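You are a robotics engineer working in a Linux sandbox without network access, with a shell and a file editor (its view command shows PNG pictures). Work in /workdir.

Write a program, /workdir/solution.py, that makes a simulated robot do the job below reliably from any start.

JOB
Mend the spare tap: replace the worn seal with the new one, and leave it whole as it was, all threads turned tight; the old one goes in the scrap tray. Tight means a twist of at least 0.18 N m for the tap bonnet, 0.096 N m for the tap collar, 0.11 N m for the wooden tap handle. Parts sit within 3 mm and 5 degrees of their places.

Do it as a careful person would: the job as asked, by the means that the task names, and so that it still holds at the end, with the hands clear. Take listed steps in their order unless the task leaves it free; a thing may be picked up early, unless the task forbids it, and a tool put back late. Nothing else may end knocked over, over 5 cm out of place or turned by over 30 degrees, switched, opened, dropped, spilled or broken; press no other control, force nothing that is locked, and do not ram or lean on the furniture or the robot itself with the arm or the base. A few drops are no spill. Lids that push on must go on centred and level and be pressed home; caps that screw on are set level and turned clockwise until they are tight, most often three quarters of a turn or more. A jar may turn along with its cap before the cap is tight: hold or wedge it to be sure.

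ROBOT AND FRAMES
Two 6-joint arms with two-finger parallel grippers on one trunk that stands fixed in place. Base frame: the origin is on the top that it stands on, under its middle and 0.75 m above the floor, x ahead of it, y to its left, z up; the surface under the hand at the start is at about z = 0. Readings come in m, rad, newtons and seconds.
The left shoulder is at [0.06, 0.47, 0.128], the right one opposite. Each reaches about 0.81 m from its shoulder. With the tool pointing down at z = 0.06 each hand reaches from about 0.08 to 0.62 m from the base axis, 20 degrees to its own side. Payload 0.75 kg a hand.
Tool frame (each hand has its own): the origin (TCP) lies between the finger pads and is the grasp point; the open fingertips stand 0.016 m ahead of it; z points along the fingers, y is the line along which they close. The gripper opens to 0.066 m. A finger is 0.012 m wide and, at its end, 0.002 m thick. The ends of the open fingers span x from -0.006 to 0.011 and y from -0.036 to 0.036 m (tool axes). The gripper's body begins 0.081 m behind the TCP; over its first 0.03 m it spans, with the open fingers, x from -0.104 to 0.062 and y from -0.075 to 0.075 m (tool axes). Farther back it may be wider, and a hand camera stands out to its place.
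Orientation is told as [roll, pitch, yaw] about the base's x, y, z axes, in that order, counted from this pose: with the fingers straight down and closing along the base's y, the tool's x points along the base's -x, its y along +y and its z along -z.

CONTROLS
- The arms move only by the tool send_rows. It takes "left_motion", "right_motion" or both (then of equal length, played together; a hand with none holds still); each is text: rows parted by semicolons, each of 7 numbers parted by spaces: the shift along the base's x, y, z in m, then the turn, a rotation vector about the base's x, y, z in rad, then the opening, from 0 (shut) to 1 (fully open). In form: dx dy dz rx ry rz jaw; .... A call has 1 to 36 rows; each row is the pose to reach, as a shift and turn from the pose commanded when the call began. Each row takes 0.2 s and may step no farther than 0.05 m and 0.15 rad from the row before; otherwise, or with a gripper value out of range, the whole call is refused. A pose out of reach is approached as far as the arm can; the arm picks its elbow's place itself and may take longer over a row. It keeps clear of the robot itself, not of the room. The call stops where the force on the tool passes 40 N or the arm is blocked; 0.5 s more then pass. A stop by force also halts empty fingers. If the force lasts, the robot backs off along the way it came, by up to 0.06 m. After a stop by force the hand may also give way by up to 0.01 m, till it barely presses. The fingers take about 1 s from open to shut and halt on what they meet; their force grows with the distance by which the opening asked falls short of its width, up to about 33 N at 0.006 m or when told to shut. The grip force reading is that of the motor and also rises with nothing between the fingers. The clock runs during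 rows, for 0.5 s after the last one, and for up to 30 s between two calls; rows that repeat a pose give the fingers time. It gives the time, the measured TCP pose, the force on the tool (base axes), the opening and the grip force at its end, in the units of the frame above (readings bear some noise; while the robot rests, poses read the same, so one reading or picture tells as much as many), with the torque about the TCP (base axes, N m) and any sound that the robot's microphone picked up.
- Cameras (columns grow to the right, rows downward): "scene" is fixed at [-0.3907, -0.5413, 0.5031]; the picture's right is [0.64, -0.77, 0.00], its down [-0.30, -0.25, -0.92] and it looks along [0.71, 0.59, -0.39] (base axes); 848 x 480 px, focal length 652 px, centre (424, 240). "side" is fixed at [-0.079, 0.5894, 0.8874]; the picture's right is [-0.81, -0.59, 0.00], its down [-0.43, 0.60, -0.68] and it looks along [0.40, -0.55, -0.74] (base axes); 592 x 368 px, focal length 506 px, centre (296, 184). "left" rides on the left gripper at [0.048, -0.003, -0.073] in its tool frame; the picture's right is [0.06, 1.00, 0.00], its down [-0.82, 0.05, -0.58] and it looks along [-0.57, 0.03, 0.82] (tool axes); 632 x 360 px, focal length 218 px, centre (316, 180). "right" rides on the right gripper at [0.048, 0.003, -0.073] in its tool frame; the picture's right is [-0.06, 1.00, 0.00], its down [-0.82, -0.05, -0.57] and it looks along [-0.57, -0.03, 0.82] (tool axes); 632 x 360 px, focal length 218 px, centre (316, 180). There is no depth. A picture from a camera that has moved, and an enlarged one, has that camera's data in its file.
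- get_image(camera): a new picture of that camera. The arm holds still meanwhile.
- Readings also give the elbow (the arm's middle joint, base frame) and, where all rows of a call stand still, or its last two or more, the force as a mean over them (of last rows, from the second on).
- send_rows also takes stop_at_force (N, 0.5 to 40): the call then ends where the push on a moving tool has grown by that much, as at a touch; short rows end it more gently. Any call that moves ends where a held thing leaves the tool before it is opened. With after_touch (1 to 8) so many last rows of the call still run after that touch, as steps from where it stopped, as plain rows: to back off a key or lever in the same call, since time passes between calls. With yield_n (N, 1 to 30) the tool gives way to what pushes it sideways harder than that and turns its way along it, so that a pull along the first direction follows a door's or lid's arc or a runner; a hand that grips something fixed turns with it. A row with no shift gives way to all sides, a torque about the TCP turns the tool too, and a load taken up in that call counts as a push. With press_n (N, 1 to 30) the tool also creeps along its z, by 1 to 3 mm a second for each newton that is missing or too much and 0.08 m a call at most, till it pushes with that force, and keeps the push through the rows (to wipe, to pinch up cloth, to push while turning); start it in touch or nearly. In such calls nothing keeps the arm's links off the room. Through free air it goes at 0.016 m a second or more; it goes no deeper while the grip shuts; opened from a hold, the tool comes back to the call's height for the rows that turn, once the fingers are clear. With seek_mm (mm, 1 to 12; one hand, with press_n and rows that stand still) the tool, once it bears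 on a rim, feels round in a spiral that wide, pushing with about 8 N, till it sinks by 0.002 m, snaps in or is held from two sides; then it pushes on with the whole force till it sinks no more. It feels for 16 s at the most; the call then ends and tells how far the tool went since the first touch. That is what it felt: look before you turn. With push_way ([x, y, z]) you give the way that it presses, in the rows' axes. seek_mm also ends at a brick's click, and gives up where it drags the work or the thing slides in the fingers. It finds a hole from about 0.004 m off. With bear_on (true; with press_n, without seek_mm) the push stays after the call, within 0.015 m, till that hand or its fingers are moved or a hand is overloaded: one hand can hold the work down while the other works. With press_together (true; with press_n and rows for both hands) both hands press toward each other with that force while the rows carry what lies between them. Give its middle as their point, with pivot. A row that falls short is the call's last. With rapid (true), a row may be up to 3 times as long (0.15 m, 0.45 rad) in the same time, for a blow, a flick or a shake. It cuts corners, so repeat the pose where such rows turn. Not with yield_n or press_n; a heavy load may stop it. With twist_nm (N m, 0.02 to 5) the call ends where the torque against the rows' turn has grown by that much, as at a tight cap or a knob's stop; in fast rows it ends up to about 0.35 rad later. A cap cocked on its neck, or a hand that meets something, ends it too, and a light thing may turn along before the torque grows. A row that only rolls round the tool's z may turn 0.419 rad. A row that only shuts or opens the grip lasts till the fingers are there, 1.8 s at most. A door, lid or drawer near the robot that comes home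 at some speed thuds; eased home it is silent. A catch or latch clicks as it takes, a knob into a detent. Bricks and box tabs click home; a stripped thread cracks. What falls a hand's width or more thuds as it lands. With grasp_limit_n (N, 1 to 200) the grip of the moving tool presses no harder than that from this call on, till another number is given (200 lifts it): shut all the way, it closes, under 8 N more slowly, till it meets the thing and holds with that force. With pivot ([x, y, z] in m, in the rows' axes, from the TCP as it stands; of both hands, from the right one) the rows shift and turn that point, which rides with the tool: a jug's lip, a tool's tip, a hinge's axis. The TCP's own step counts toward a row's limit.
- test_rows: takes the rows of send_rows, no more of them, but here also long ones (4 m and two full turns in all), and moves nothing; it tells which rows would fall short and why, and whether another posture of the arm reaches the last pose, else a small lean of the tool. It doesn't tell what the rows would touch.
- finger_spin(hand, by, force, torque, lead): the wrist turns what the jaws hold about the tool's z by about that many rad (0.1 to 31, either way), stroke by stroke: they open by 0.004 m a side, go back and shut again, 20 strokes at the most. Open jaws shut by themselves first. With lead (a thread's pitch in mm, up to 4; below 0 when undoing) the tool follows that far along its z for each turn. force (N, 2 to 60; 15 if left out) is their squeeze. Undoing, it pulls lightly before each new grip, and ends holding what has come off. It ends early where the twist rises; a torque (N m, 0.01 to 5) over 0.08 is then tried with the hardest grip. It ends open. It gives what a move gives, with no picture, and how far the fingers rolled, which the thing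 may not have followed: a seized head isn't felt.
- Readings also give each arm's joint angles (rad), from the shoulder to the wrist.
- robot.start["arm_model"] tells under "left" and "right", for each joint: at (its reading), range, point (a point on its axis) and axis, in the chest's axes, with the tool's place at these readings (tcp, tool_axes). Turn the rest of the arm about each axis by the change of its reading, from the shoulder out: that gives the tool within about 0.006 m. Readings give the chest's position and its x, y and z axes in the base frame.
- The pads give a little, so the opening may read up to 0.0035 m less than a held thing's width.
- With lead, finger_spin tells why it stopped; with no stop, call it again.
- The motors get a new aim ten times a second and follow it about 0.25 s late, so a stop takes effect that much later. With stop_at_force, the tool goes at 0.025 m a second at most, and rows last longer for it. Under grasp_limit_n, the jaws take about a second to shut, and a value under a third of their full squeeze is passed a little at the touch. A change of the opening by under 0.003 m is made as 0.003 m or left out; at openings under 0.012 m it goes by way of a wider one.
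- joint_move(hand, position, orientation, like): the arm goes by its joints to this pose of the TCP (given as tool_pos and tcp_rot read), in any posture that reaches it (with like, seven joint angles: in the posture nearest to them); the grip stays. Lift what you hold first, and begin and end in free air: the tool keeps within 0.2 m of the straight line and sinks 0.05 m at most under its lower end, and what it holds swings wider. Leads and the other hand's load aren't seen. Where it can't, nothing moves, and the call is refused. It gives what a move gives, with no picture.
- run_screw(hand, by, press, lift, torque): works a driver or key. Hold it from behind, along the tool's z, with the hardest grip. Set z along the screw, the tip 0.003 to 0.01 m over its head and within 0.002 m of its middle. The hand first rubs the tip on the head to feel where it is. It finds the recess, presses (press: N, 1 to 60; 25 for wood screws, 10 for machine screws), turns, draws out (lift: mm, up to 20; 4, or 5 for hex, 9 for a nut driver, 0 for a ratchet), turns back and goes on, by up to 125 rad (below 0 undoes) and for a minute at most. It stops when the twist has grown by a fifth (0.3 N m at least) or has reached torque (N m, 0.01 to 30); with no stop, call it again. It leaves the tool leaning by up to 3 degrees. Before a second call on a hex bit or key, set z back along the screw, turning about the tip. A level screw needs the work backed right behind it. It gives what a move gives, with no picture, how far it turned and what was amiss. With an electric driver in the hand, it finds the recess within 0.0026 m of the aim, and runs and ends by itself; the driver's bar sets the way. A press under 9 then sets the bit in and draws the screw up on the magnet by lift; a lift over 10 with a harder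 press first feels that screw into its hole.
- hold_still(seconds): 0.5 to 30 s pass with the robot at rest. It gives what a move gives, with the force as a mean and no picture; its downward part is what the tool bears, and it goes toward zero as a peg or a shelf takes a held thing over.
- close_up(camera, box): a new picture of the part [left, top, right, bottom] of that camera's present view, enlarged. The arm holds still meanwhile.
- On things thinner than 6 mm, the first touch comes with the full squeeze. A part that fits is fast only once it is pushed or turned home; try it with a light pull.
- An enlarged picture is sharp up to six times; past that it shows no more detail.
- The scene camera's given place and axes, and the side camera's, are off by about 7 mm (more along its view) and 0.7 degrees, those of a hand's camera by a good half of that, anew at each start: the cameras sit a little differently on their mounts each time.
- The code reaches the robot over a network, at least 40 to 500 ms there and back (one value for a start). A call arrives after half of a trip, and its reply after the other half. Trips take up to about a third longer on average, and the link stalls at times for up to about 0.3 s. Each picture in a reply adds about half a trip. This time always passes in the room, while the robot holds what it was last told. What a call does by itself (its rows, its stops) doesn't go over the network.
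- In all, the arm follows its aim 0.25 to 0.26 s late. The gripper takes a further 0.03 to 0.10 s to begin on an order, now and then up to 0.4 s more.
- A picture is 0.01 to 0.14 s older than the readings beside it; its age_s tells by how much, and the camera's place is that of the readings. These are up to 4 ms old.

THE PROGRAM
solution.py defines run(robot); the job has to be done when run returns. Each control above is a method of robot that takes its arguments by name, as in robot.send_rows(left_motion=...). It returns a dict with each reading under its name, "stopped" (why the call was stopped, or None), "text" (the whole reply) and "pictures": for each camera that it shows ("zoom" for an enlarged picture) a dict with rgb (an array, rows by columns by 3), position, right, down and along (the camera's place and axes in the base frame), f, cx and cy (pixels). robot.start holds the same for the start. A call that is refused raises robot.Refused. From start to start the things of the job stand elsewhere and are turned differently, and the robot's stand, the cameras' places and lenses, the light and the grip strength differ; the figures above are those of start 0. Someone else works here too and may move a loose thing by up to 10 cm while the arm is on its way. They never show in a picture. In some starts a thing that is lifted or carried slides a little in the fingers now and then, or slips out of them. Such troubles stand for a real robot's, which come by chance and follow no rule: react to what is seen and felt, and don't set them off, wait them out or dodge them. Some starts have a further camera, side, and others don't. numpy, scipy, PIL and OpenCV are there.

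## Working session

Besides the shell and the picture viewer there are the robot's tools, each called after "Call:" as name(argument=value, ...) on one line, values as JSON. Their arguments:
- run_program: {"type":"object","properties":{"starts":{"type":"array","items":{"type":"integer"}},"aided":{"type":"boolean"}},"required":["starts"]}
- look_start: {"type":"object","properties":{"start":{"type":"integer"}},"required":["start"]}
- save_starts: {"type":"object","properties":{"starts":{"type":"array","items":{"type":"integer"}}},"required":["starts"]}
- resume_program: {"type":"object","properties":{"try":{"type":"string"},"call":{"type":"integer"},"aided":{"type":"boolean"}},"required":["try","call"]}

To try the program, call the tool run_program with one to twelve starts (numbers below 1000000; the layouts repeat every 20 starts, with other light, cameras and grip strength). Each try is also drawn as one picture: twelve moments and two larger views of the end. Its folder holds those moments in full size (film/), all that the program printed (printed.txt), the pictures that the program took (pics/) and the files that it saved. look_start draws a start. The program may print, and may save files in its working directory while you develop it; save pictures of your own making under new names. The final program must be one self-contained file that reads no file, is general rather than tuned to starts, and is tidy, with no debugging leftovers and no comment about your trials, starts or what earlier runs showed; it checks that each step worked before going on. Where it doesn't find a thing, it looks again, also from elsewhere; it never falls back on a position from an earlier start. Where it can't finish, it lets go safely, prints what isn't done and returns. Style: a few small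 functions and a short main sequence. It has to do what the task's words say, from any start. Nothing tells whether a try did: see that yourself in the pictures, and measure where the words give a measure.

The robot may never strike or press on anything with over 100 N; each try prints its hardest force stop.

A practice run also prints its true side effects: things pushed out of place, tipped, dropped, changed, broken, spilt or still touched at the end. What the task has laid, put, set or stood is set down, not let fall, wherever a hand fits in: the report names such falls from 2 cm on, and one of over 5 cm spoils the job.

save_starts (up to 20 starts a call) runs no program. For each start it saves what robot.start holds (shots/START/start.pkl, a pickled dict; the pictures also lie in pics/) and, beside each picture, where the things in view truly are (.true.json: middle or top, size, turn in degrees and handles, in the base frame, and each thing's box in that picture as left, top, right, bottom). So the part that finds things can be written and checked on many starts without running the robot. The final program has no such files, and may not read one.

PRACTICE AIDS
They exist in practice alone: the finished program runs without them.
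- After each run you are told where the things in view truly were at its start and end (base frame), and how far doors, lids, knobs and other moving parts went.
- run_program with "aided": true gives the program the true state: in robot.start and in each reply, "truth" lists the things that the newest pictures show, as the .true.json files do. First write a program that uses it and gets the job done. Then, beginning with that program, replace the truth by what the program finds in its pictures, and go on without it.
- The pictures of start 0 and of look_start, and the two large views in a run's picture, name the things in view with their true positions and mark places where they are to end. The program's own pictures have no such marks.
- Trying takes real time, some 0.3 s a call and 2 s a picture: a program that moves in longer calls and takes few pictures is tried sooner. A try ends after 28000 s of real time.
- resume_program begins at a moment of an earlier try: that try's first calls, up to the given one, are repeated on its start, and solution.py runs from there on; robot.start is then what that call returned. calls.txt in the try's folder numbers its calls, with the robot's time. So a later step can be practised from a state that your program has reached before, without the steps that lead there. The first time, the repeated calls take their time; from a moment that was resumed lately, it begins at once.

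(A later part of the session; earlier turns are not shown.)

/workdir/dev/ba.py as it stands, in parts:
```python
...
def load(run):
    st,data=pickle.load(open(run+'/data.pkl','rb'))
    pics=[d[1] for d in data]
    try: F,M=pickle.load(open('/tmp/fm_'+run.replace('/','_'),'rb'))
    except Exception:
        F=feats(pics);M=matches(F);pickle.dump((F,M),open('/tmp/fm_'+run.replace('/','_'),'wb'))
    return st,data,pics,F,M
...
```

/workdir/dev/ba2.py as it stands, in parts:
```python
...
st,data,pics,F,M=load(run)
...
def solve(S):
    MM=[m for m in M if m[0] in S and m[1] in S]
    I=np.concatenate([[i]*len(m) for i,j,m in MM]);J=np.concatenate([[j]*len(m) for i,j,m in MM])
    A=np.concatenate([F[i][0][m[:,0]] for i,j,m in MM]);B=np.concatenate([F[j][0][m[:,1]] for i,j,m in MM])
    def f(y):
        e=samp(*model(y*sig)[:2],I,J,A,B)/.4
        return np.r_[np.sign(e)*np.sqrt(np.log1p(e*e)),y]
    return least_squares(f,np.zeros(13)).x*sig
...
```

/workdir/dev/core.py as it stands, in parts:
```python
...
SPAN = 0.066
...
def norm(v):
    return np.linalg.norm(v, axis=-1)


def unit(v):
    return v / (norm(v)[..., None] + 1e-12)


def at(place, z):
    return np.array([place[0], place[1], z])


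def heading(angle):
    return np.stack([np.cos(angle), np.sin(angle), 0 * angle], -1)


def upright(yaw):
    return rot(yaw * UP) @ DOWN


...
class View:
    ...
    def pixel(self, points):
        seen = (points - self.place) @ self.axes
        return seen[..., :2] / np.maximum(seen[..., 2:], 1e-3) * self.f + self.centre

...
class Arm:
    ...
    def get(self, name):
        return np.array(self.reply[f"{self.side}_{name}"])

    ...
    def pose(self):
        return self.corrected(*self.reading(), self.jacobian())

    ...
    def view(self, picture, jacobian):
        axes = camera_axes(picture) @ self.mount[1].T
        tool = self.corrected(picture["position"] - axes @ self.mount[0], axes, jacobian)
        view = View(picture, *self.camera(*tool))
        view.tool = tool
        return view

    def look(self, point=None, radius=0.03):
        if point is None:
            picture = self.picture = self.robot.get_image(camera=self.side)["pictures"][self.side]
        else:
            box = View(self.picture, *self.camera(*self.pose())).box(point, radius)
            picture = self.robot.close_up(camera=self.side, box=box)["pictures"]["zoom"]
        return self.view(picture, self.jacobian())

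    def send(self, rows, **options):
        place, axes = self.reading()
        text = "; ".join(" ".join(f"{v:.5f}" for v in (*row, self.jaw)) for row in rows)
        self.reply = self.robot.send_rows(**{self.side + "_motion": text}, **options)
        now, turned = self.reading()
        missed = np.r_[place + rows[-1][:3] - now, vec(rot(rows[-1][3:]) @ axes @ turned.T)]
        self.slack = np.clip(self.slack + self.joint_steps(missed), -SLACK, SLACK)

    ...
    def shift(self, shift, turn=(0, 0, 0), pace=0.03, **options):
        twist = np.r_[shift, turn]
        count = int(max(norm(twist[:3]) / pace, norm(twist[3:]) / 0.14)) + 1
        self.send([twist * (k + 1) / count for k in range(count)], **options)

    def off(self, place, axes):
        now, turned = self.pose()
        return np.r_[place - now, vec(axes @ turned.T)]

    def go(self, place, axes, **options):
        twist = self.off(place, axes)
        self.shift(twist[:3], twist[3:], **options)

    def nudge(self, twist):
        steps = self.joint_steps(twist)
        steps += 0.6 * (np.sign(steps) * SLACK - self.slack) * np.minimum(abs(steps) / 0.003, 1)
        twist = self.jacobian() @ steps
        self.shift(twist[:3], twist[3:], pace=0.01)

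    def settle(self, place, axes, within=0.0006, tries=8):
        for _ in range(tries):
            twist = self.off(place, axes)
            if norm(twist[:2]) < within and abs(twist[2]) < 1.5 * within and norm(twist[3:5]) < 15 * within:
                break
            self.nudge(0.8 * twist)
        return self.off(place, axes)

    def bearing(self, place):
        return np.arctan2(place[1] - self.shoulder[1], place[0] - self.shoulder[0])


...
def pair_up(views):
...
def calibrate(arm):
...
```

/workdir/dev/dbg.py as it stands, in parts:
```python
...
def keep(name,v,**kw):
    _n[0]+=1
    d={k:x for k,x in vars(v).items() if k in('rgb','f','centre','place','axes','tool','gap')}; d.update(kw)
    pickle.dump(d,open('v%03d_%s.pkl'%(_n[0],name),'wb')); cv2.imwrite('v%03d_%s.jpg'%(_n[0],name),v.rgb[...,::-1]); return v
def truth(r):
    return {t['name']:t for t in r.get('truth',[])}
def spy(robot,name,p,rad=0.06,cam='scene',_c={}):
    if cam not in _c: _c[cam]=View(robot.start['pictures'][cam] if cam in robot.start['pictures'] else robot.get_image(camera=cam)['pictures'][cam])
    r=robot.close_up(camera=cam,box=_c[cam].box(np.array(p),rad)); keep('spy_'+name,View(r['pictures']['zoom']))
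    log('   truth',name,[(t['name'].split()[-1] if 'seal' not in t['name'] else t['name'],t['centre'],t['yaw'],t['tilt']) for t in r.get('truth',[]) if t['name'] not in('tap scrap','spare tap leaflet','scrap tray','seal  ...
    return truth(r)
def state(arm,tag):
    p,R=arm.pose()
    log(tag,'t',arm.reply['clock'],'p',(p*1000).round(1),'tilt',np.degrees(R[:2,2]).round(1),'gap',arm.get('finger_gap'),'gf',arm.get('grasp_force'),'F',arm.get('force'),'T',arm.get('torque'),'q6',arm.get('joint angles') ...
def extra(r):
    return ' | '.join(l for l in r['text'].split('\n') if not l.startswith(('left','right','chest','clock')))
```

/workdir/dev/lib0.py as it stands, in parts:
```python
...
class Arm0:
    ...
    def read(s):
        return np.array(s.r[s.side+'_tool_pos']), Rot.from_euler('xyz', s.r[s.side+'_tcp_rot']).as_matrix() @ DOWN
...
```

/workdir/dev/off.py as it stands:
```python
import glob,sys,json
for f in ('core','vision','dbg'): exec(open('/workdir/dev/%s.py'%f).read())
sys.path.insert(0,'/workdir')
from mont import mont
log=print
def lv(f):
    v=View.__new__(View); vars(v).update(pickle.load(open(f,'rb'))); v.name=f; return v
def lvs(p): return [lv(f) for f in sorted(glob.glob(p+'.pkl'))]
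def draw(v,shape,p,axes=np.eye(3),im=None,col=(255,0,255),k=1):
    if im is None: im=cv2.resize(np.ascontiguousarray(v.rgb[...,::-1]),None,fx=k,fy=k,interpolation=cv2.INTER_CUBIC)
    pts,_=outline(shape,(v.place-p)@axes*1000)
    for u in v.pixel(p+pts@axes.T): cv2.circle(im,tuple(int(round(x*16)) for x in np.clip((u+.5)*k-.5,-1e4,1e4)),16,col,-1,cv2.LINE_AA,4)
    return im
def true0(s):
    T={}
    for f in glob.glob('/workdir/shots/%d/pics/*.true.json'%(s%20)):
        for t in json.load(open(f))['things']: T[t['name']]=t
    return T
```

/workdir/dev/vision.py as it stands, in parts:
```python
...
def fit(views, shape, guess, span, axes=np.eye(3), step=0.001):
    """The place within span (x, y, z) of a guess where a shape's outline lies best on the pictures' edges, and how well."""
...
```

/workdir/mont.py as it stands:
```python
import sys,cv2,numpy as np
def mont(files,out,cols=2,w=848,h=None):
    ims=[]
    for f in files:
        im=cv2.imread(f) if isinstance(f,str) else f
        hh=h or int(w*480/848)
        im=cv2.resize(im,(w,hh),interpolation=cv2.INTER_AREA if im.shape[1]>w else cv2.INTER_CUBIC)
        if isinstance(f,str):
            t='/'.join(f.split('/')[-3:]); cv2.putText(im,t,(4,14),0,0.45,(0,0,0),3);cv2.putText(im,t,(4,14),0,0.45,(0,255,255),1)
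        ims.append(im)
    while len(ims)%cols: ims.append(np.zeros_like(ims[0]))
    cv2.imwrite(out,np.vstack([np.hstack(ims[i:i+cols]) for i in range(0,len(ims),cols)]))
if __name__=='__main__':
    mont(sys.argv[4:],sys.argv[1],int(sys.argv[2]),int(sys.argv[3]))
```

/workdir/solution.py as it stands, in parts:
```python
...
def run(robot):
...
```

View /tmp/a.png

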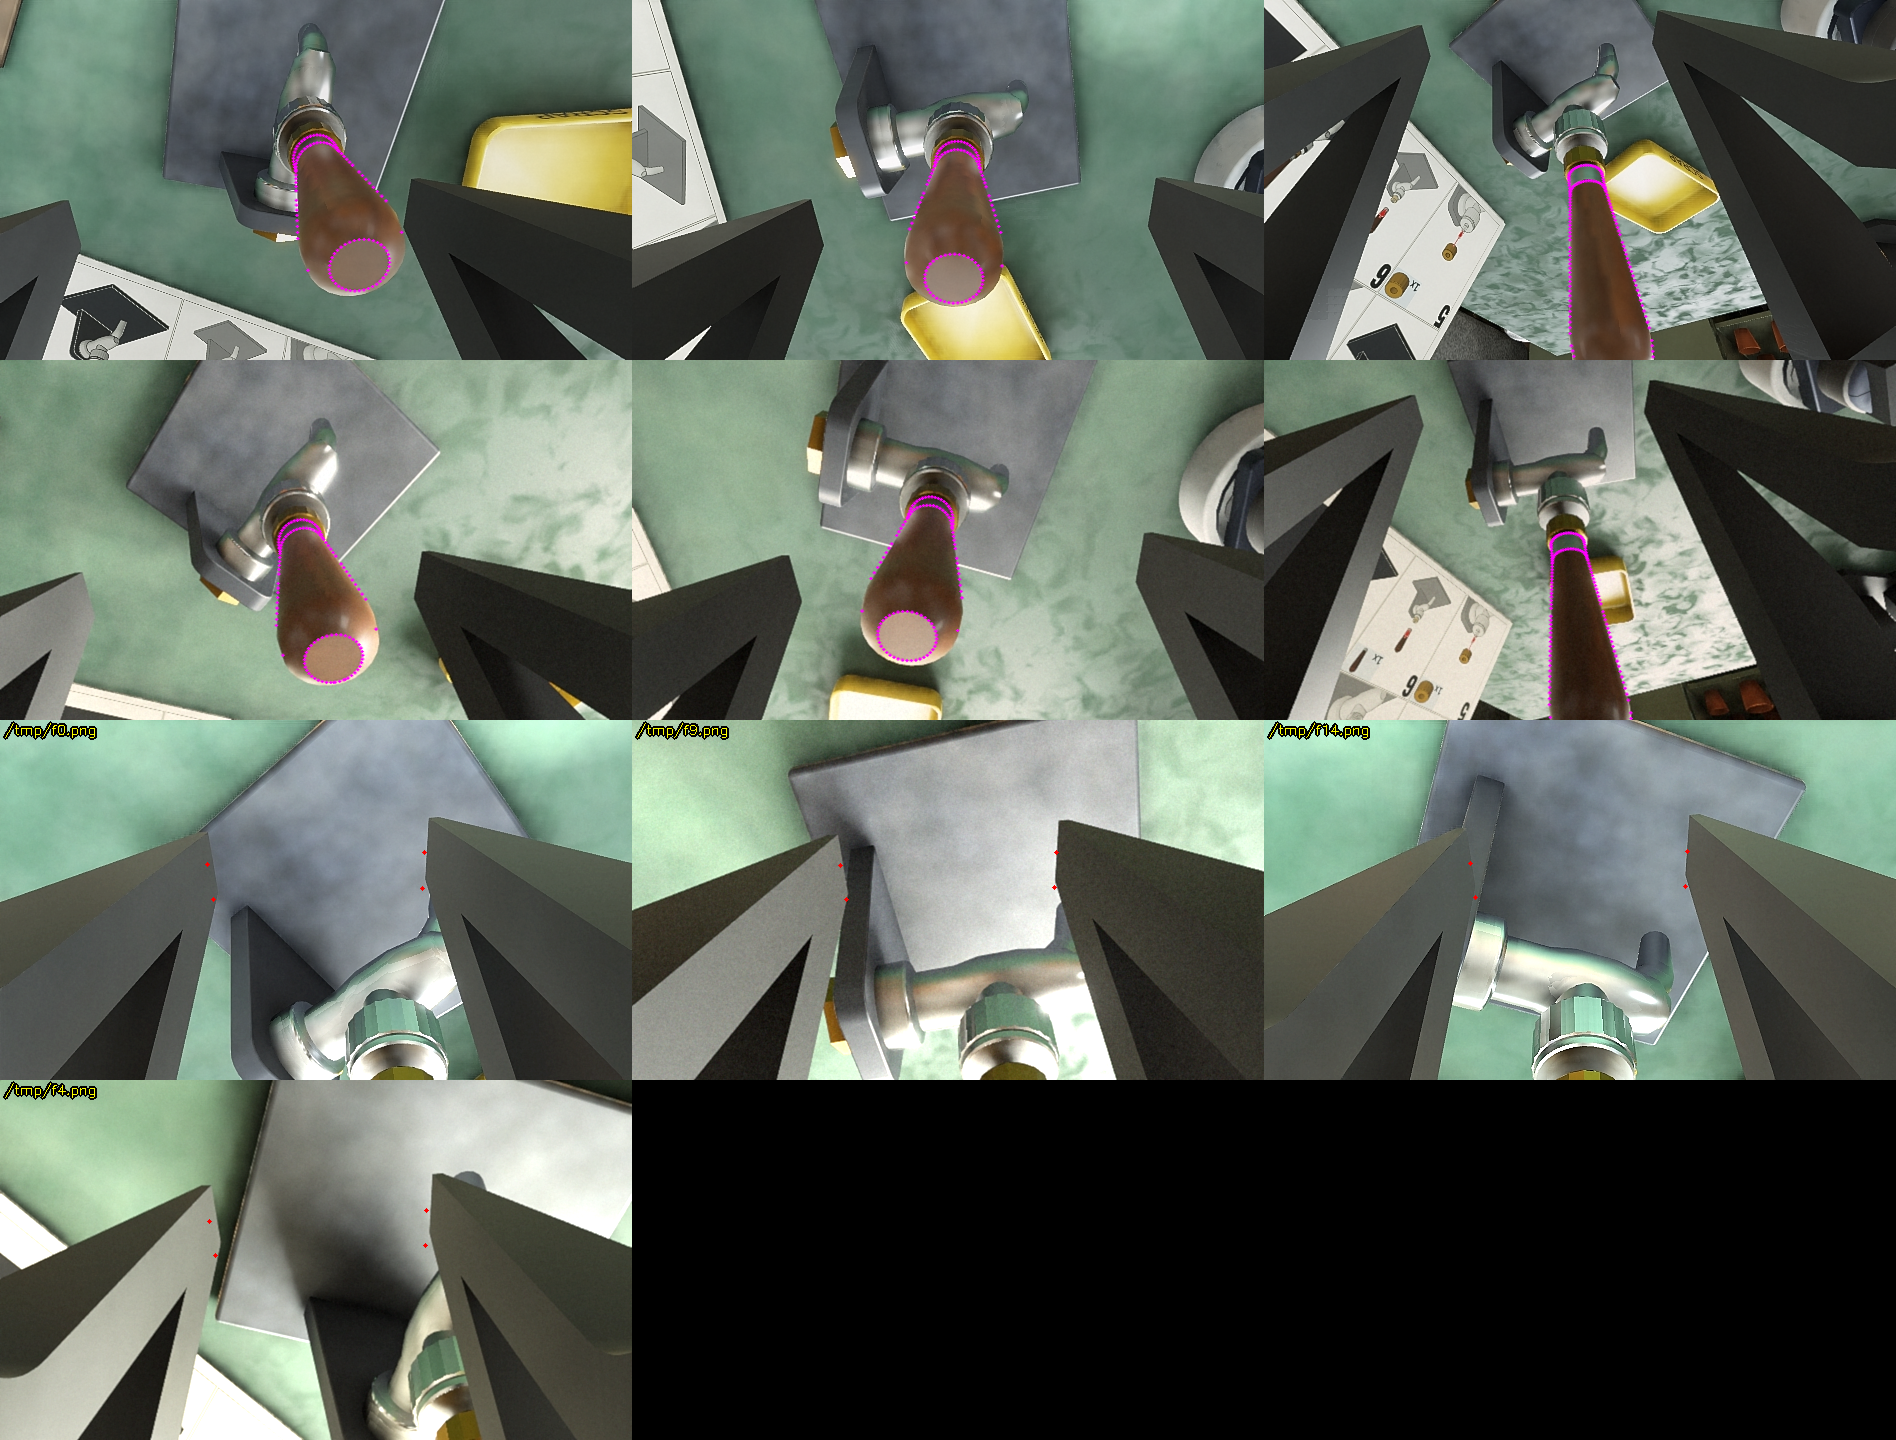

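```bash
cd /workdir; cat > /tmp/t.py <<'E'
exec(open('dev/off.py').read())
HANDLE=([(9.5,0),(9.5,11),(12,40),(15,78),(13.5,86),(8,93)],[(8,93)],[(9.5,0),(9.5,11)])
class Rb: pass
for s in (0,9,14,4):
    V=lvs(f'runs/005_start{s}/v*tap'); t=np.array(true0(s)['spare tap stand']['centre'])
    S=np.array([.06,-.47])
    for v in V:
        p,sc=fit([v],HANDLE,at(t,.146),[.02,.02,0]);p,sc=fit([v],HANDLE,p,[.008,.008,.008]); print(s,p*1000,round(sc,2),(norm(p[:2]-S)-norm(t[:2]-S))*1000,v.tool[0],v.tool[1][:,2])
    st,shots,err=pickle.load(open(f'runs/005_start{s}/calib.pkl','rb'))
    r=Rb();r.start=st;arm=Arm(r,'right');arm.errors=err
    views=[arm.view(*x) for x in shots]
    X=[]
    for i,j,a,b in pair_up(views):
        a=unit(a@views[i].axes.T);b=unit(b@views[j].axes.T);n=np.cross(a,b)
        d=(np.cross(views[j].place-views[i].place,b)*n).sum(1)/(n*n).sum(1)
        X.append((views[i].place+a*d[:,None])[norm(n)>.2])
    X=np.concatenate(X);T=X[abs(X[:,2])<.008]
    print('  table pts',len(T),np.histogram(X[:,2]*1000,np.arange(-10,16,2))[0])
    rs=[]
    sl=np.array(true0(s)['new seal']['centre'])
    for v in views:
        u=v.pixel(sl)
        if 30<u[0]<600 and 20<u[1]<340:
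            p,sc=fit([v],([(11.25,0),(11.25,6)],[(11.25,6),(4.5,6)],[(11.25,0)]),at(sl,.024),[.012,.012,0])
            if sc>.35: rs.append((v.place,unit(p-v.place)))
    A=sum(np.eye(3)-np.outer(d,d) for c,d in rs);b=sum((np.eye(3)-np.outer(d,d))@c for c,d in rs);p=np.linalg.solve(A,b)
    print('  seal',p*1000,sl,(norm(p[:2]-S)-norm(sl[:2]-S))*1000,[round(norm(np.cross(p-c,d))*1000,1) for c,d in rs])
E
python3 /tmp/t.py | sed 's/np.float64//g'
```

```text
0 [215.8889 -86.     143.8889] 0.68 2.356088749761953 [ 0.2009 -0.1237  0.2796] [-0.0014 -0.0129 -0.9999]
0 [215.1111 -86.5556 144.5556] 0.69 1.5490909604340408 [ 0.2052 -0.1142  0.2798] [-0.0241  0.0161 -0.9996]
0 [217.2222 -81.2222 140.6667] 0.63 7.284892132370768 [ 0.1766 -0.184   0.2012] [ 0.0037  0.0005 -1.    ]
  table pts 478 [  7  26  98 144 128  43  18  13   8   7  10   7]
  seal [ 194.2064 -312.6059   24.9435] [ 0.195 -0.315  0.027] 1.2955011430733354 [(0.4), (0.1), (0.2), (0.7), (0.5)]
9 [219.6667 -52.7778 144.1111] 0.72 2.96782649773053 [ 0.1956 -0.0827  0.2762] [-0.0048  0.0005 -1.    ]
9 [218.8889 -52.1111 143.2222] 0.67 3.313511482666398 [ 0.1984 -0.0803  0.2801] [ 0.0193 -0.0085 -0.9998]
9 [222.     -46.     139.4444] 0.58 10.131937041589156 [ 0.1751 -0.1485  0.1997] [-0.0032 -0.0026 -1.    ]
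  table pts 170 [ 8 18 47 29 28 15 10 14  9  6  7 15]
  seal [ 254.6736 -300.1175   26.8952] [ 0.245 -0.299  0.027] 6.450921718740843 [(0.7), (1.1), (3.0), (0.8), (0.2), (0.6)]
14 [334.4444 -18.1111 146.1111] 0.7 4.744500266611218 [ 0.3078 -0.0448  0.2788] [ 0.005   0.0033 -1.    ]
14 [333.3333 -19.4444 144.7778] 0.61 3.0281694324579833 [ 0.3097 -0.0431  0.2807] [ 0.0306 -0.0117 -0.9995]
14 [336.4444 -14.8889 144.    ] 0.6 8.53677812629905 [ 0.2754 -0.1056  0.1993] [ 0.001  -0.0037 -1.    ]
  table pts 864 [  6  14  30  87 230 258 141  67  37   8  15  11]
  seal [ 307.5476 -221.5574   27.339 ] [ 0.298 -0.221  0.027] 6.269765872012057 [(0.4), (0.5), (0.7), (1.0), (1.0), (0.1), (0.1), (0.2), (0.2), (0.5)]
4 [164.6667 -59.6667 139.5556] 0.55 5.542604646774696 [ 0.1534 -0.102   0.2798] [-0.0052 -0.0151 -0.9999]
4 [163.5556 -58.7778 139.8889] 0.68 6.131270513549614 [ 0.1617 -0.0901  0.2755] [-0.0086  0.0491 -0.9988]
4 [164.8889 -56.5556 139.7778] 0.65 8.612474493319144 [ 0.139  -0.1669  0.2005] [-0.0064 -0.009  -0.9999]
  table pts 64 [ 1  0  2  7 11 15  3 12 14 12  3  9]
  seal [  96.7087 -309.3354   20.1181] [ 0.095 -0.314  0.027] 4.926728821225162 [(0.5), (0.5)]
```

```bash
cd /workdir; sed '/^rng=/,$d' dev/ba2.py > dev/ba3.py; cat >> dev/ba3.py <<'E'
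C,R=m0[:2];X=[];ANG=[]
for i,j,m in M:
    a=F[i][0][m[:,0]]@R[i].T;b=F[j][0][m[:,1]]@R[j].T
    a/=np.linalg.norm(a,axis=1)[:,None];b/=np.linalg.norm(b,axis=1)[:,None]
    n=np.cross(a,b);d=(np.cross(C[j]-C[i],b)*n).sum(1)/(n*n).sum(1)
    X.append(C[i]+a*d[:,None]);ANG.append(np.linalg.norm(n,axis=1))
X=np.concatenate(X);ANG=np.concatenate(ANG)
for z,w,am in ((0,.012,.15),(-.75,.06,.05)):
    k=(abs(X[:,2]-z)<w)&(ANG>am);T=X[k]
    r=least_squares(lambda p:(T[:,2]-p[0]-(T[:,:2]-[.25,-.15])@p[1:]),[z,0,0],loss='cauchy',f_scale=w/10)
    print(len(T),r.x[0]*1000,np.degrees(r.x[1:]),np.median(abs(r.fun))*1000,T[:,:2].std(0))
E
python3 dev/ba3.py runs/003_start0 | tail -2; python3 dev/ba3.py runs/003_start9 | tail -2
```

```text
2581 -4.614427027547839 [-0.2735 -0.0567] 2.1670857922435136 [0.1197 0.2884]
4 -697.2783903373929 [1.9784 2.0337] 0.5336495175907521 [1.3057 0.9838]
2023 -1.3471275550916244 [-0.3427 -0.2055] 1.9800560483197622 [0.124  0.2488]
18 -770.6533833004637 [0.5261 3.0348] 7.274950710913367 [0.8807 0.4442]
```

```bash
cd /workdir; python3 -c "import matplotlib; print(matplotlib.__version__)"; cat >> dev/ba3.py <<'E'
k=(ANG>.15)&(abs(X[:,2])<.012)
im=np.full((900,900,3),255,np.uint8)
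for p in X[k]:
    c=cv2.applyColorMap(np.uint8([[np.clip(128+p[2]*128/.012,0,255)]]),cv2.COLORMAP_JET)[0,0].tolist()
    cv2.circle(im,(int(450-p[1]*600),int(650-p[0]*600)),2,c,-1)
cv2.circle(im,(450,650),5,(0,0,0),1)
cv2.imwrite('/tmp/s_%s.png'%run[-1],im)
print(np.histogram(X[ANG>.03,2],np.arange(-1,.3,.1))[0])
E
python3 dev/ba3.py runs/003_start0 | tail -1; python3 dev/ba3.py runs/003_start9 | tail -1; python3 -c "
import cv2,numpy as np
cv2.imwrite('/tmp/a.png',np.hstack([cv2.imread('/tmp/s_%d.png'%i)[200:800] for i in (0,9)]))"
```

```text
[   0    5   10   16   23    5    5    2    9 6149 4383 2436]
[   0   10   48   24    9    6   36   23   26 5100 5780 2553]Traceback (most recent call last):
  File "<string>", line 1, in <module>
    import matplotlib; print(matplotlib.__version__)
    ^^^^^^^^^^^^^^^^^
ModuleNotFoundError: No module named 'matplotlib'
```

View /tmp/a.png

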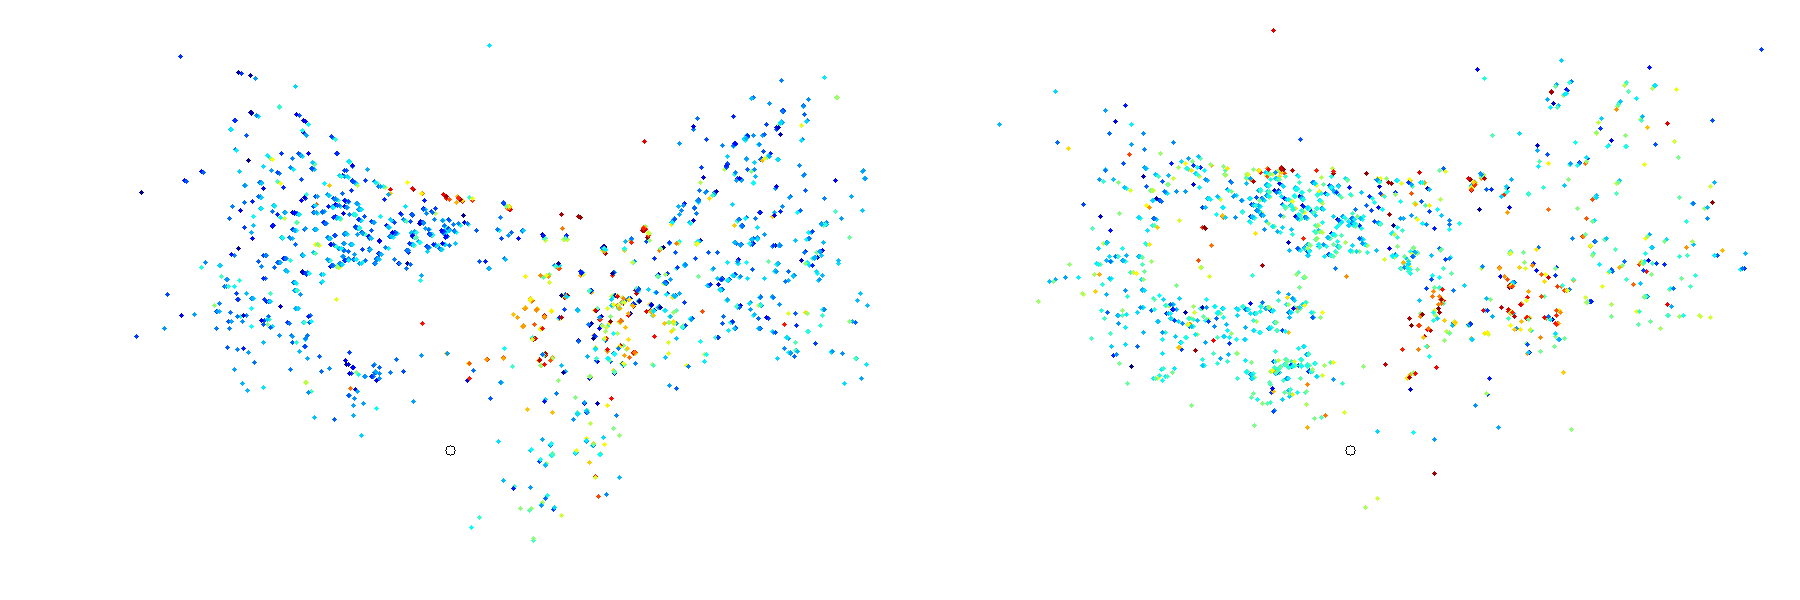

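```bash
cd /workdir
cat > dev/exp.py <<'E'
HANDLE=([(9.5,0),(9.5,11),(12,40),(15,78),(13.5,86),(8,93)],[(8,93)],[(9.5,0),(9.5,11)])
def grip(arm,gap,**kw):
    arm.jaw=gap/SPAN; arm.send([np.zeros(6)],**kw)
def descend(arm,p,R,step=.006):
    while True:
        e=arm.off(p,R)
        if e[2]>-.0008: return e
        e[2]=max(e[2],-step)/.8; arm.nudge(.8*e); log('   desc',(arm.off(p,R)*1000).round(1))
def spin(arm,**kw):
    t=arm.reply['clock']
    arm.reply=arm.robot.finger_spin(hand=arm.side,**kw); log('SPIN',kw,round(arm.reply['clock']-t,1),extra(arm.reply)); state(arm,'  after')
    arm.jaw=float(arm.get('finger_gap'))/SPAN if arm.get('grasp_force')<3 else 0
E
cat dev/core.py dev/vision.py dev/dbg.py dev/exp.py > solution.py; cat >> solution.py <<'E'
def run(robot):
    left=Arm(robot,'left'); arm=Arm(robot,'right')
    T=truth(robot.start)
    left.go(at(left.pose()[0],.33),upright(0)); left.go(np.array([.28,.50,.33]),upright(0))
    arm.go(at(arm.pose()[0],.32),upright(0))
    shots=calibrate(arm)
    tap=np.array(T['spare tap stand']['centre'])
    p=np.array([.32,-.42,.03]);R=upright(arm.bearing(p))
    arm.jaw=.3
    arm.go(at(p,.3),R);arm.go(at(p,.04),R);arm.settle(at(p,.03),R,.001)
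    for k in range(7):
        arm.shift([0,0,-.004]);state(arm,'touch')
    arm.go(at(p,.3),R)
    R=upright(arm.bearing(tap));arm.jaw=1
    arm.go(at(tap-.02*heading(arm.bearing(tap)),.275),R)
    v=keep('tap',arm.look(at(tap,.195),.05))
    p,sc=fit([v],HANDLE,at(tap,.146),[.02,.02,0]);p,sc=fit([v],HANDLE,p,[.006,.006,.006]);log('handle',p,sc)
    arm.jaw=.048/SPAN
    arm.go(p+[0,0,.125],R);arm.go(p+[0,0,.095],R)
    descend(arm,p+[0,0,.075],R);log(arm.settle(p+[0,0,.075],R));state(arm,'at')
    keep('at',arm.look(p+[0,0,.07],.04));spy(robot,'at',at(tap,.2),.09)
    grip(arm,0);state(arm,'grip');spy(robot,'grip',at(tap,.2),.09)
    for k in range(3):
        spin(arm,by=-6.3,force=30,lead=-1.5);spy(robot,'spin',at(tap,.2),.09)
        if arm.jaw==0: break
E
```

```text
(no output)
```

Call:
run_program(starts=[0,14], aided=true)

```text
start 0: the program ran to its end; ended at 179 s after 65 calls; force stops 1, the hardest at 44 N; side effects: none; picture: runs/006_start0/film.png
truly, at the start (base frame, m): spare tap stand middle [0.217, -0.089, 0.076], turned -87.0 degrees; new seal middle [0.195, -0.315, 0.027], turned -108.0 degrees; tap bonnet middle [0.217, -0.089, 0.117], turned -87.0 degrees; tap collar middle [0.217, -0.089, 0.14], turned -87.0 degrees; wooden tap handle middle [0.217, -0.089, 0.193], turned -87.0 degrees; tap scrap top [0.232, 0.118, 0.004], turned -73.0 degrees; spare tap leaflet middle [0.49, -0.146, 0.133], turned -100.0 degrees; seal board middle [0.195, -0.315, 0.017], turned -108.0 degrees
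truly, at the end (base frame, m): spare tap stand middle [0.217, -0.089, 0.076], turned -87.0 degrees; new seal middle [0.195, -0.315, 0.027], turned -108.0 degrees; tap bonnet middle [0.217, -0.089, 0.117], turned -87.0 degrees; tap collar middle [0.217, -0.089, 0.14], turned -87.0 degrees; wooden tap handle middle [0.217, -0.089, 0.196], turned -84.0 degrees; tap scrap top [0.232, 0.118, 0.004], turned -73.0 degrees; scrap tray middle [0.232, 0.118, 0.013], turned -73.0 degrees; spare tap leaflet middle [0.49, -0.146, 0.133], turned -100.0 degrees; seal board middle [0.195, -0.315, 0.017], turned -108.0 degrees

start 14: the program ran to its end; ended at 118 s after 64 calls; force stops 1, the hardest at 43 N; side effects: tap handle is still touched; picture: runs/006_start14/film.png
truly, at the start (base frame, m): spare tap stand middle [0.325, -0.018, 0.076], turned -145.0 degrees; new seal middle [0.298, -0.221, 0.027], turned -76.0 degrees; tap bonnet middle [0.325, -0.018, 0.117], turned -145.0 degrees; tap collar middle [0.325, -0.018, 0.14], turned -145.0 degrees; wooden tap handle middle [0.325, -0.018, 0.193], turned -145.0 degrees; tap scrap top [0.306, 0.22, 0.004], turned -106.0 degrees; scrap tray middle [0.306, 0.22, 0.013], turned -106.0 degrees; seal board middle [0.298, -0.221, 0.017], turned -76.0 degrees; spare tap leaflet middle [0.593, -0.049, 0.133], turned -82.0 degrees
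truly, at the end (base frame, m): spare tap stand middle [0.325, -0.018, 0.076], turned -145.0 degrees; new seal middle [0.298, -0.221, 0.027], turned -76.0 degrees; tap bonnet middle [0.325, -0.018, 0.117], turned -145.0 degrees; tap collar middle [0.325, -0.018, 0.14], turned -145.0 degrees; wooden tap handle middle [0.325, -0.018, 0.193], turned -4.0 degrees; tap scrap top [0.306, 0.22, 0.004], turned -106.0 degrees; seal board middle [0.298, -0.221, 0.017], turned -76.0 degrees; spare tap leaflet middle [0.593, -0.049, 0.133], turned -82.0 degrees; scrap tray middle [0.306, 0.22, 0.013], turned -106.0 degrees
```

```bash
cd /workdir; cat runs/006*/log.txt; python3 mont.py /tmp/a.png 3 500 runs/006_start0/v*.jpg
```

```text
calib 68 3354 0.3974104828097758 [0.0, 0.00168, 0.00687, 0.01581, -0.0094, -0.05408, -0.00492, -0.00071, 0.00238, -0.00086, -0.00402, 0.00076, 0.00155] 
 sd [0.1    0.7263 0.5863 0.1116 0.4491 4.9469 0.1389 0.2353 0.3334 0.3213 2.8514 4.0395 0.6355]
touch t 40.7 p [ 320.1 -420.1   27.3] tilt [0.3 0. ] gap 0.0198 gf 0.1 F [ 1.1 -0.5  2.1] T [-0.06  0.09  0.06] q6 0.059 
touch t 41.5 p [ 320.3 -419.6   23.7] tilt [0.4 0.1] gap 0.0198 gf 0.0 F [ 0.7 -0.2  1.2] T [-0.05  0.09  0.06] q6 0.058 
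touch t 42.2 p [ 319.6 -419.9   20. ] tilt [0.4 0.1] gap 0.0198 gf 0.1 F [0.4 0.  1.7] T [-0.04  0.09  0.04] q6 0.056 
touch t 43.0 p [ 319.8 -419.9   15.4] tilt [0.4 0.2] gap 0.0198 gf 0.0 F [0.6 0.9 2.8] T [-0.05  0.05  0.02] q6 0.056 
touch t 43.7 p [ 319.5 -419.9   14.1] tilt [0.5 0.2] gap 0.0198 gf 0.0 F [-4.4 -0.7 20.5] T [-0.28  0.3  -0.05] q6 0.056 
touch t 44.8 p [ 319.5 -419.9   14.2] tilt [0.5 0.1] gap 0.0198 gf 0.0 F [-1.2 -0.6  6.4] T [-0.01 -0.01 -0.02] q6 0.059 stopped in row 1 (right hand): the force on the tool passed its limit at 44 N (the readings are from after the stop); the commanded pose is now the measured one
touch t 45.5 p [ 319.5 -419.9   14.2] tilt [0.6 0. ] gap 0.0198 gf 0.0 F [-5.5 -1.9 13. ] T [0.07 0.35 0.  ] q6 0.061 
handle [ 0.2153 -0.0862  0.1433] 0.6302497009916256
   desc [ 0.4 -0.2 -8.8  0.6 -2.4 -0.9]
   desc [-0.4  1.3 -1.9  0.9  5.2 -0.4]
   desc [ 0.   0.2  1.1 -5.4  3.8 -0.2]
[ 0.0001 -0.0004 -0.0009  0.0005 -0.0001 -0.0004]
at t 58.3 p [215.2 -85.8 219.2] tilt [-0. -0.] gap 0.0479 gf 0.1 F [-2.1 -3.2 -1.2] T [ 0.03  0.03 -0.02] q6 0.059 
   truth at [('stand', [0.217, -0.089, 0.076], -87.0, 0), ('new seal', [0.195, -0.315, 0.027], -108.0, 0), ('bonnet', [0.217, -0.089, 0.117], -87.0, 0), ('collar', [0.217, -0.089, 0.14], -87.0, 0), ('handle', [0.217, -0.089, 0.193], -87.0, 0)]
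grip t 59.6 p [215.4 -85.7 219.3] tilt [-0. -0.] gap 0.0266 gf 32.8 F [-1.2 -3.2 -0.7] T [-0.01  0.    0.  ] q6 0.059 
   truth grip [('stand', [0.217, -0.089, 0.076], -87.0, 0), ('new seal', [0.195, -0.315, 0.027], -108.0, 0), ('bonnet', [0.217, -0.089, 0.117], -87.0, 0), ('collar', [0.217, -0.089, 0.14], -87.0, 0), ('handle', [0.217, -0.089, 0.193], -87.0, 0)]
SPIN {'by': -6.3, 'force': 30, 'lead': -1.5} 44.9 stops so far: 1, the hardest at 44 N | fingers rolled: -6.301 | strokes: 5
  after t 104.5 p [214.9 -87.3 217.9] tilt [0.2 0.1] gap 0.0422 gf 0.0 F [-0.9  0.4 -0.2] T [-0.01  0.02  0.01] q6 0.07 
   truth spin [('stand', [0.217, -0.089, 0.076], -87.0, 0), ('new seal', [0.195, -0.315, 0.027], -108.0, 0), ('bonnet', [0.217, -0.089, 0.117], -87.0, 0), ('collar', [0.217, -0.089, 0.14], -87.0, 0), ('handle', [0.217, -0.089, 0.194], -84.0, 0)]
SPIN {'by': -6.3, 'force': 30, 'lead': -1.5} 36.8 stops so far: 1, the hardest at 44 N | fingers rolled: -6.301 | strokes: 4
  after t 141.3 p [215.1 -86.6 220. ] tilt [ 0.1 -0.2] gap 0.0414 gf 0.0 F [ 0.3  0.3 -0.7] T [ 0.01  0.   -0.01] q6 0.079 
   truth spin [('stand', [0.217, -0.089, 0.076], -87.0, 0), ('new seal', [0.195, -0.315, 0.027], -108.0, 0), ('bonnet', [0.217, -0.089, 0.117], -87.0, 0), ('collar', [0.217, -0.089, 0.14], -87.0, 0), ('handle', [0.217, -0.089, 0.195], -85.0, 0)]
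SPIN {'by': -6.3, 'force': 30, 'lead': -1.5} 37.9 stops so far: 1, the hardest at 44 N | fingers rolled: -6.301 | strokes: 4
  after t 179.2 p [214.9 -86.8 220.8] tilt [ 0.1 -0.2] gap 0.0414 gf 0.1 F [1.  1.3 0. ] T [-0.04  0.   -0.04] q6 0.084 
   truth spin [('stand', [0.217, -0.089, 0.076], -87.0, 0), ('new seal', [0.195, -0.315, 0.027], -108.0, 0), ('bonnet', [0.217, -0.089, 0.117], -87.0, 0), ('collar', [0.217, -0.089, 0.14], -87.0, 0), ('handle', [0.217, -0.089, 0.196], -84.0, 0)]
calib 75 3030 0.4675147656980031 [-0.0, -0.006, -0.00062, -0.00725, -0.04136, 0.02701, 0.00181, -0.00219, 0.00021, 0.00256, -0.00434, 0.00141, 0.00029] 
 sd [0.1    0.8063 0.6252 0.1449 0.4286 4.7706 0.1694 0.2869 0.3919 0.3442 2.751  3.8768 0.7173]
touch t 43.6 p [ 319.9 -420.5   26.6] tilt [-0.1 -0. ] gap 0.0193 gf 0.1 F [1.6 1.3 0.7] T [ 0.    0.04 -0.02] q6 -0.03 
touch t 44.4 p [ 320.4 -420.8   22.6] tilt [ 0. -0.] gap 0.0193 gf 0.0 F [0.9 0.6 1.8] T [-0.01  0.05  0.01] q6 -0.031 
touch t 45.2 p [ 320.8 -420.9   18.5] tilt [ 0. -0.] gap 0.0193 gf 0.1 F [0.9 0.8 1.6] T [-0.03  0.09  0.02] q6 -0.031 
touch t 46.0 p [ 320.8 -420.7   17.6] tilt [ 0. -0.] gap 0.0193 gf 0.0 F [-4.3 -2.2 17.5] T [-0.18  0.12 -0.06] q6 -0.031 
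touch t 46.8 p [ 320.8 -420.7   17.5] tilt [ 0. -0.] gap 0.0193 gf 0.1 F [-11.1  -2.6  37.7] T [-0.31  0.27 -0.03] q6 -0.031 
touch t 47.5 p [ 320.8 -420.7   17.6] tilt [0.2 0. ] gap 0.0193 gf 0.0 F [-2.3 -0.5  5.6] T [ 0.   -0.11  0.  ] q6 -0.03 stopped in row 1 (right hand): the force on the tool passed its limit at 43 N (the readings are from after the stop); the commanded pose is now the measured one
touch t 48.2 p [ 320.8 -420.7   17.6] tilt [0.2 0. ] gap 0.0193 gf 0.1 F [-6.  -1.3 15.5] T [ 0.02  0.16 -0.02] q6 -0.03 
handle [ 0.3311 -0.0232  0.143 ] 0.5167781007888844
   desc [-2.4 -2.4 -4.2  7.1 -4.7 -1.2]
   desc [-3.6 -4.6 -7.5 -5.3  1.9  2.9]
   desc [ -2.3  -5.8   1.   14.2 -10.3   3.1]
[-0.0037 -0.0056 -0.0038  0.0003 -0.0025  0.0011]
at t 66.1 p [334.8 -17.6 221.8] tilt [-0.1 -0. ] gap 0.0476 gf 0.1 F [-0.7 -2.1 -0.1] T [ 0.1  -0.02 -0.02] q6 -0.042 
   truth at [('stand', [0.325, -0.018, 0.076], -145.0, 0), ('new seal', [0.298, -0.221, 0.027], -76.0, 0), ('bonnet', [0.325, -0.018, 0.117], -145.0, 0), ('collar', [0.325, -0.018, 0.14], -145.0, 0), ('handle', [0.325, -0.018, 0.193], -145.0, 0)]
grip t 67.5 p [334.5 -17.6 221.8] tilt [ 0.  -0.2] gap 0.0268 gf 32.8 F [ 0.1 -1.   0.4] T [0.2  0.13 0.02] q6 -0.042 
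   truth grip [('stand', [0.325, -0.018, 0.076], -145.0, 0), ('new seal', [0.298, -0.221, 0.027], -76.0, 0), ('bonnet', [0.325, -0.018, 0.117], -145.0, 0), ('collar', [0.325, -0.018, 0.14], -145.0, 0), ('handle', [0.325, -0.018, 0.193], -145.0, 0)]
SPIN {'by': -6.3, 'force': 30, 'lead': -1.5} 50.7 stops so far: 1, the hardest at 43 N | fingers rolled: -2.478 | strokes: 6 | stopped: the arm has no room for the strokes
  after t 118.2 p [334.9 -17.5 198.9] tilt [-0.2 -1.4] gap 0.0226 gf 33.1 F [-0.3 -3.   0.5] T [ 0.05 -0.08  0.02] q6 -3.06 the arm has no room for the strokes
   truth spin [('stand', [0.325, -0.018, 0.076], -145.0, 0), ('new seal', [0.298, -0.221, 0.027], -76.0, 0), ('bonnet', [0.325, -0.018, 0.117], -145.0, 0), ('collar', [0.325, -0.018, 0.14], -145.0, 0), ('handle', [0.325, -0.018, 0.193], -4.0, 0)]
```

View /tmp/a.png

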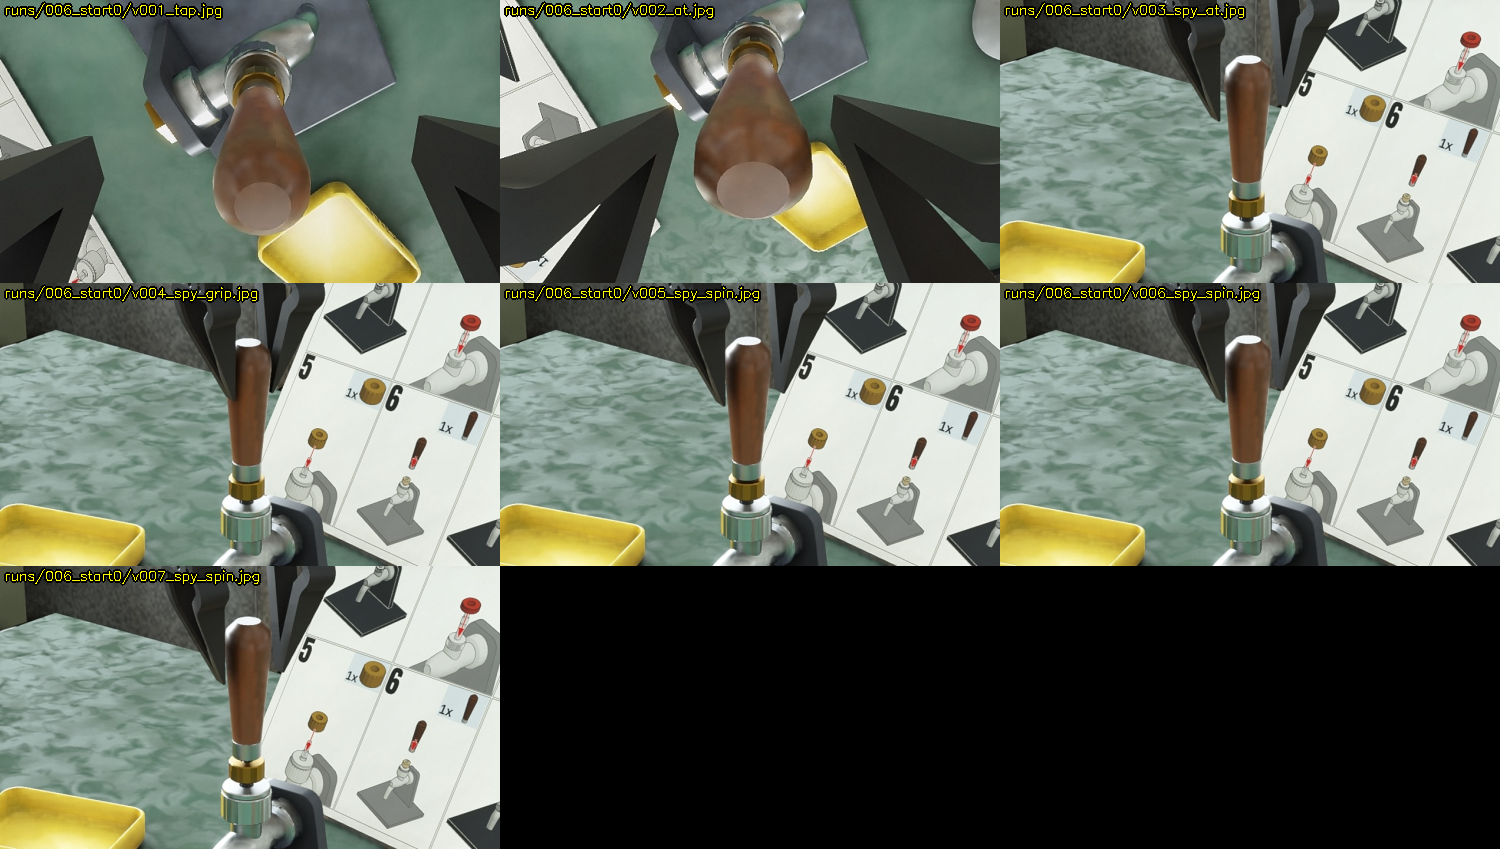

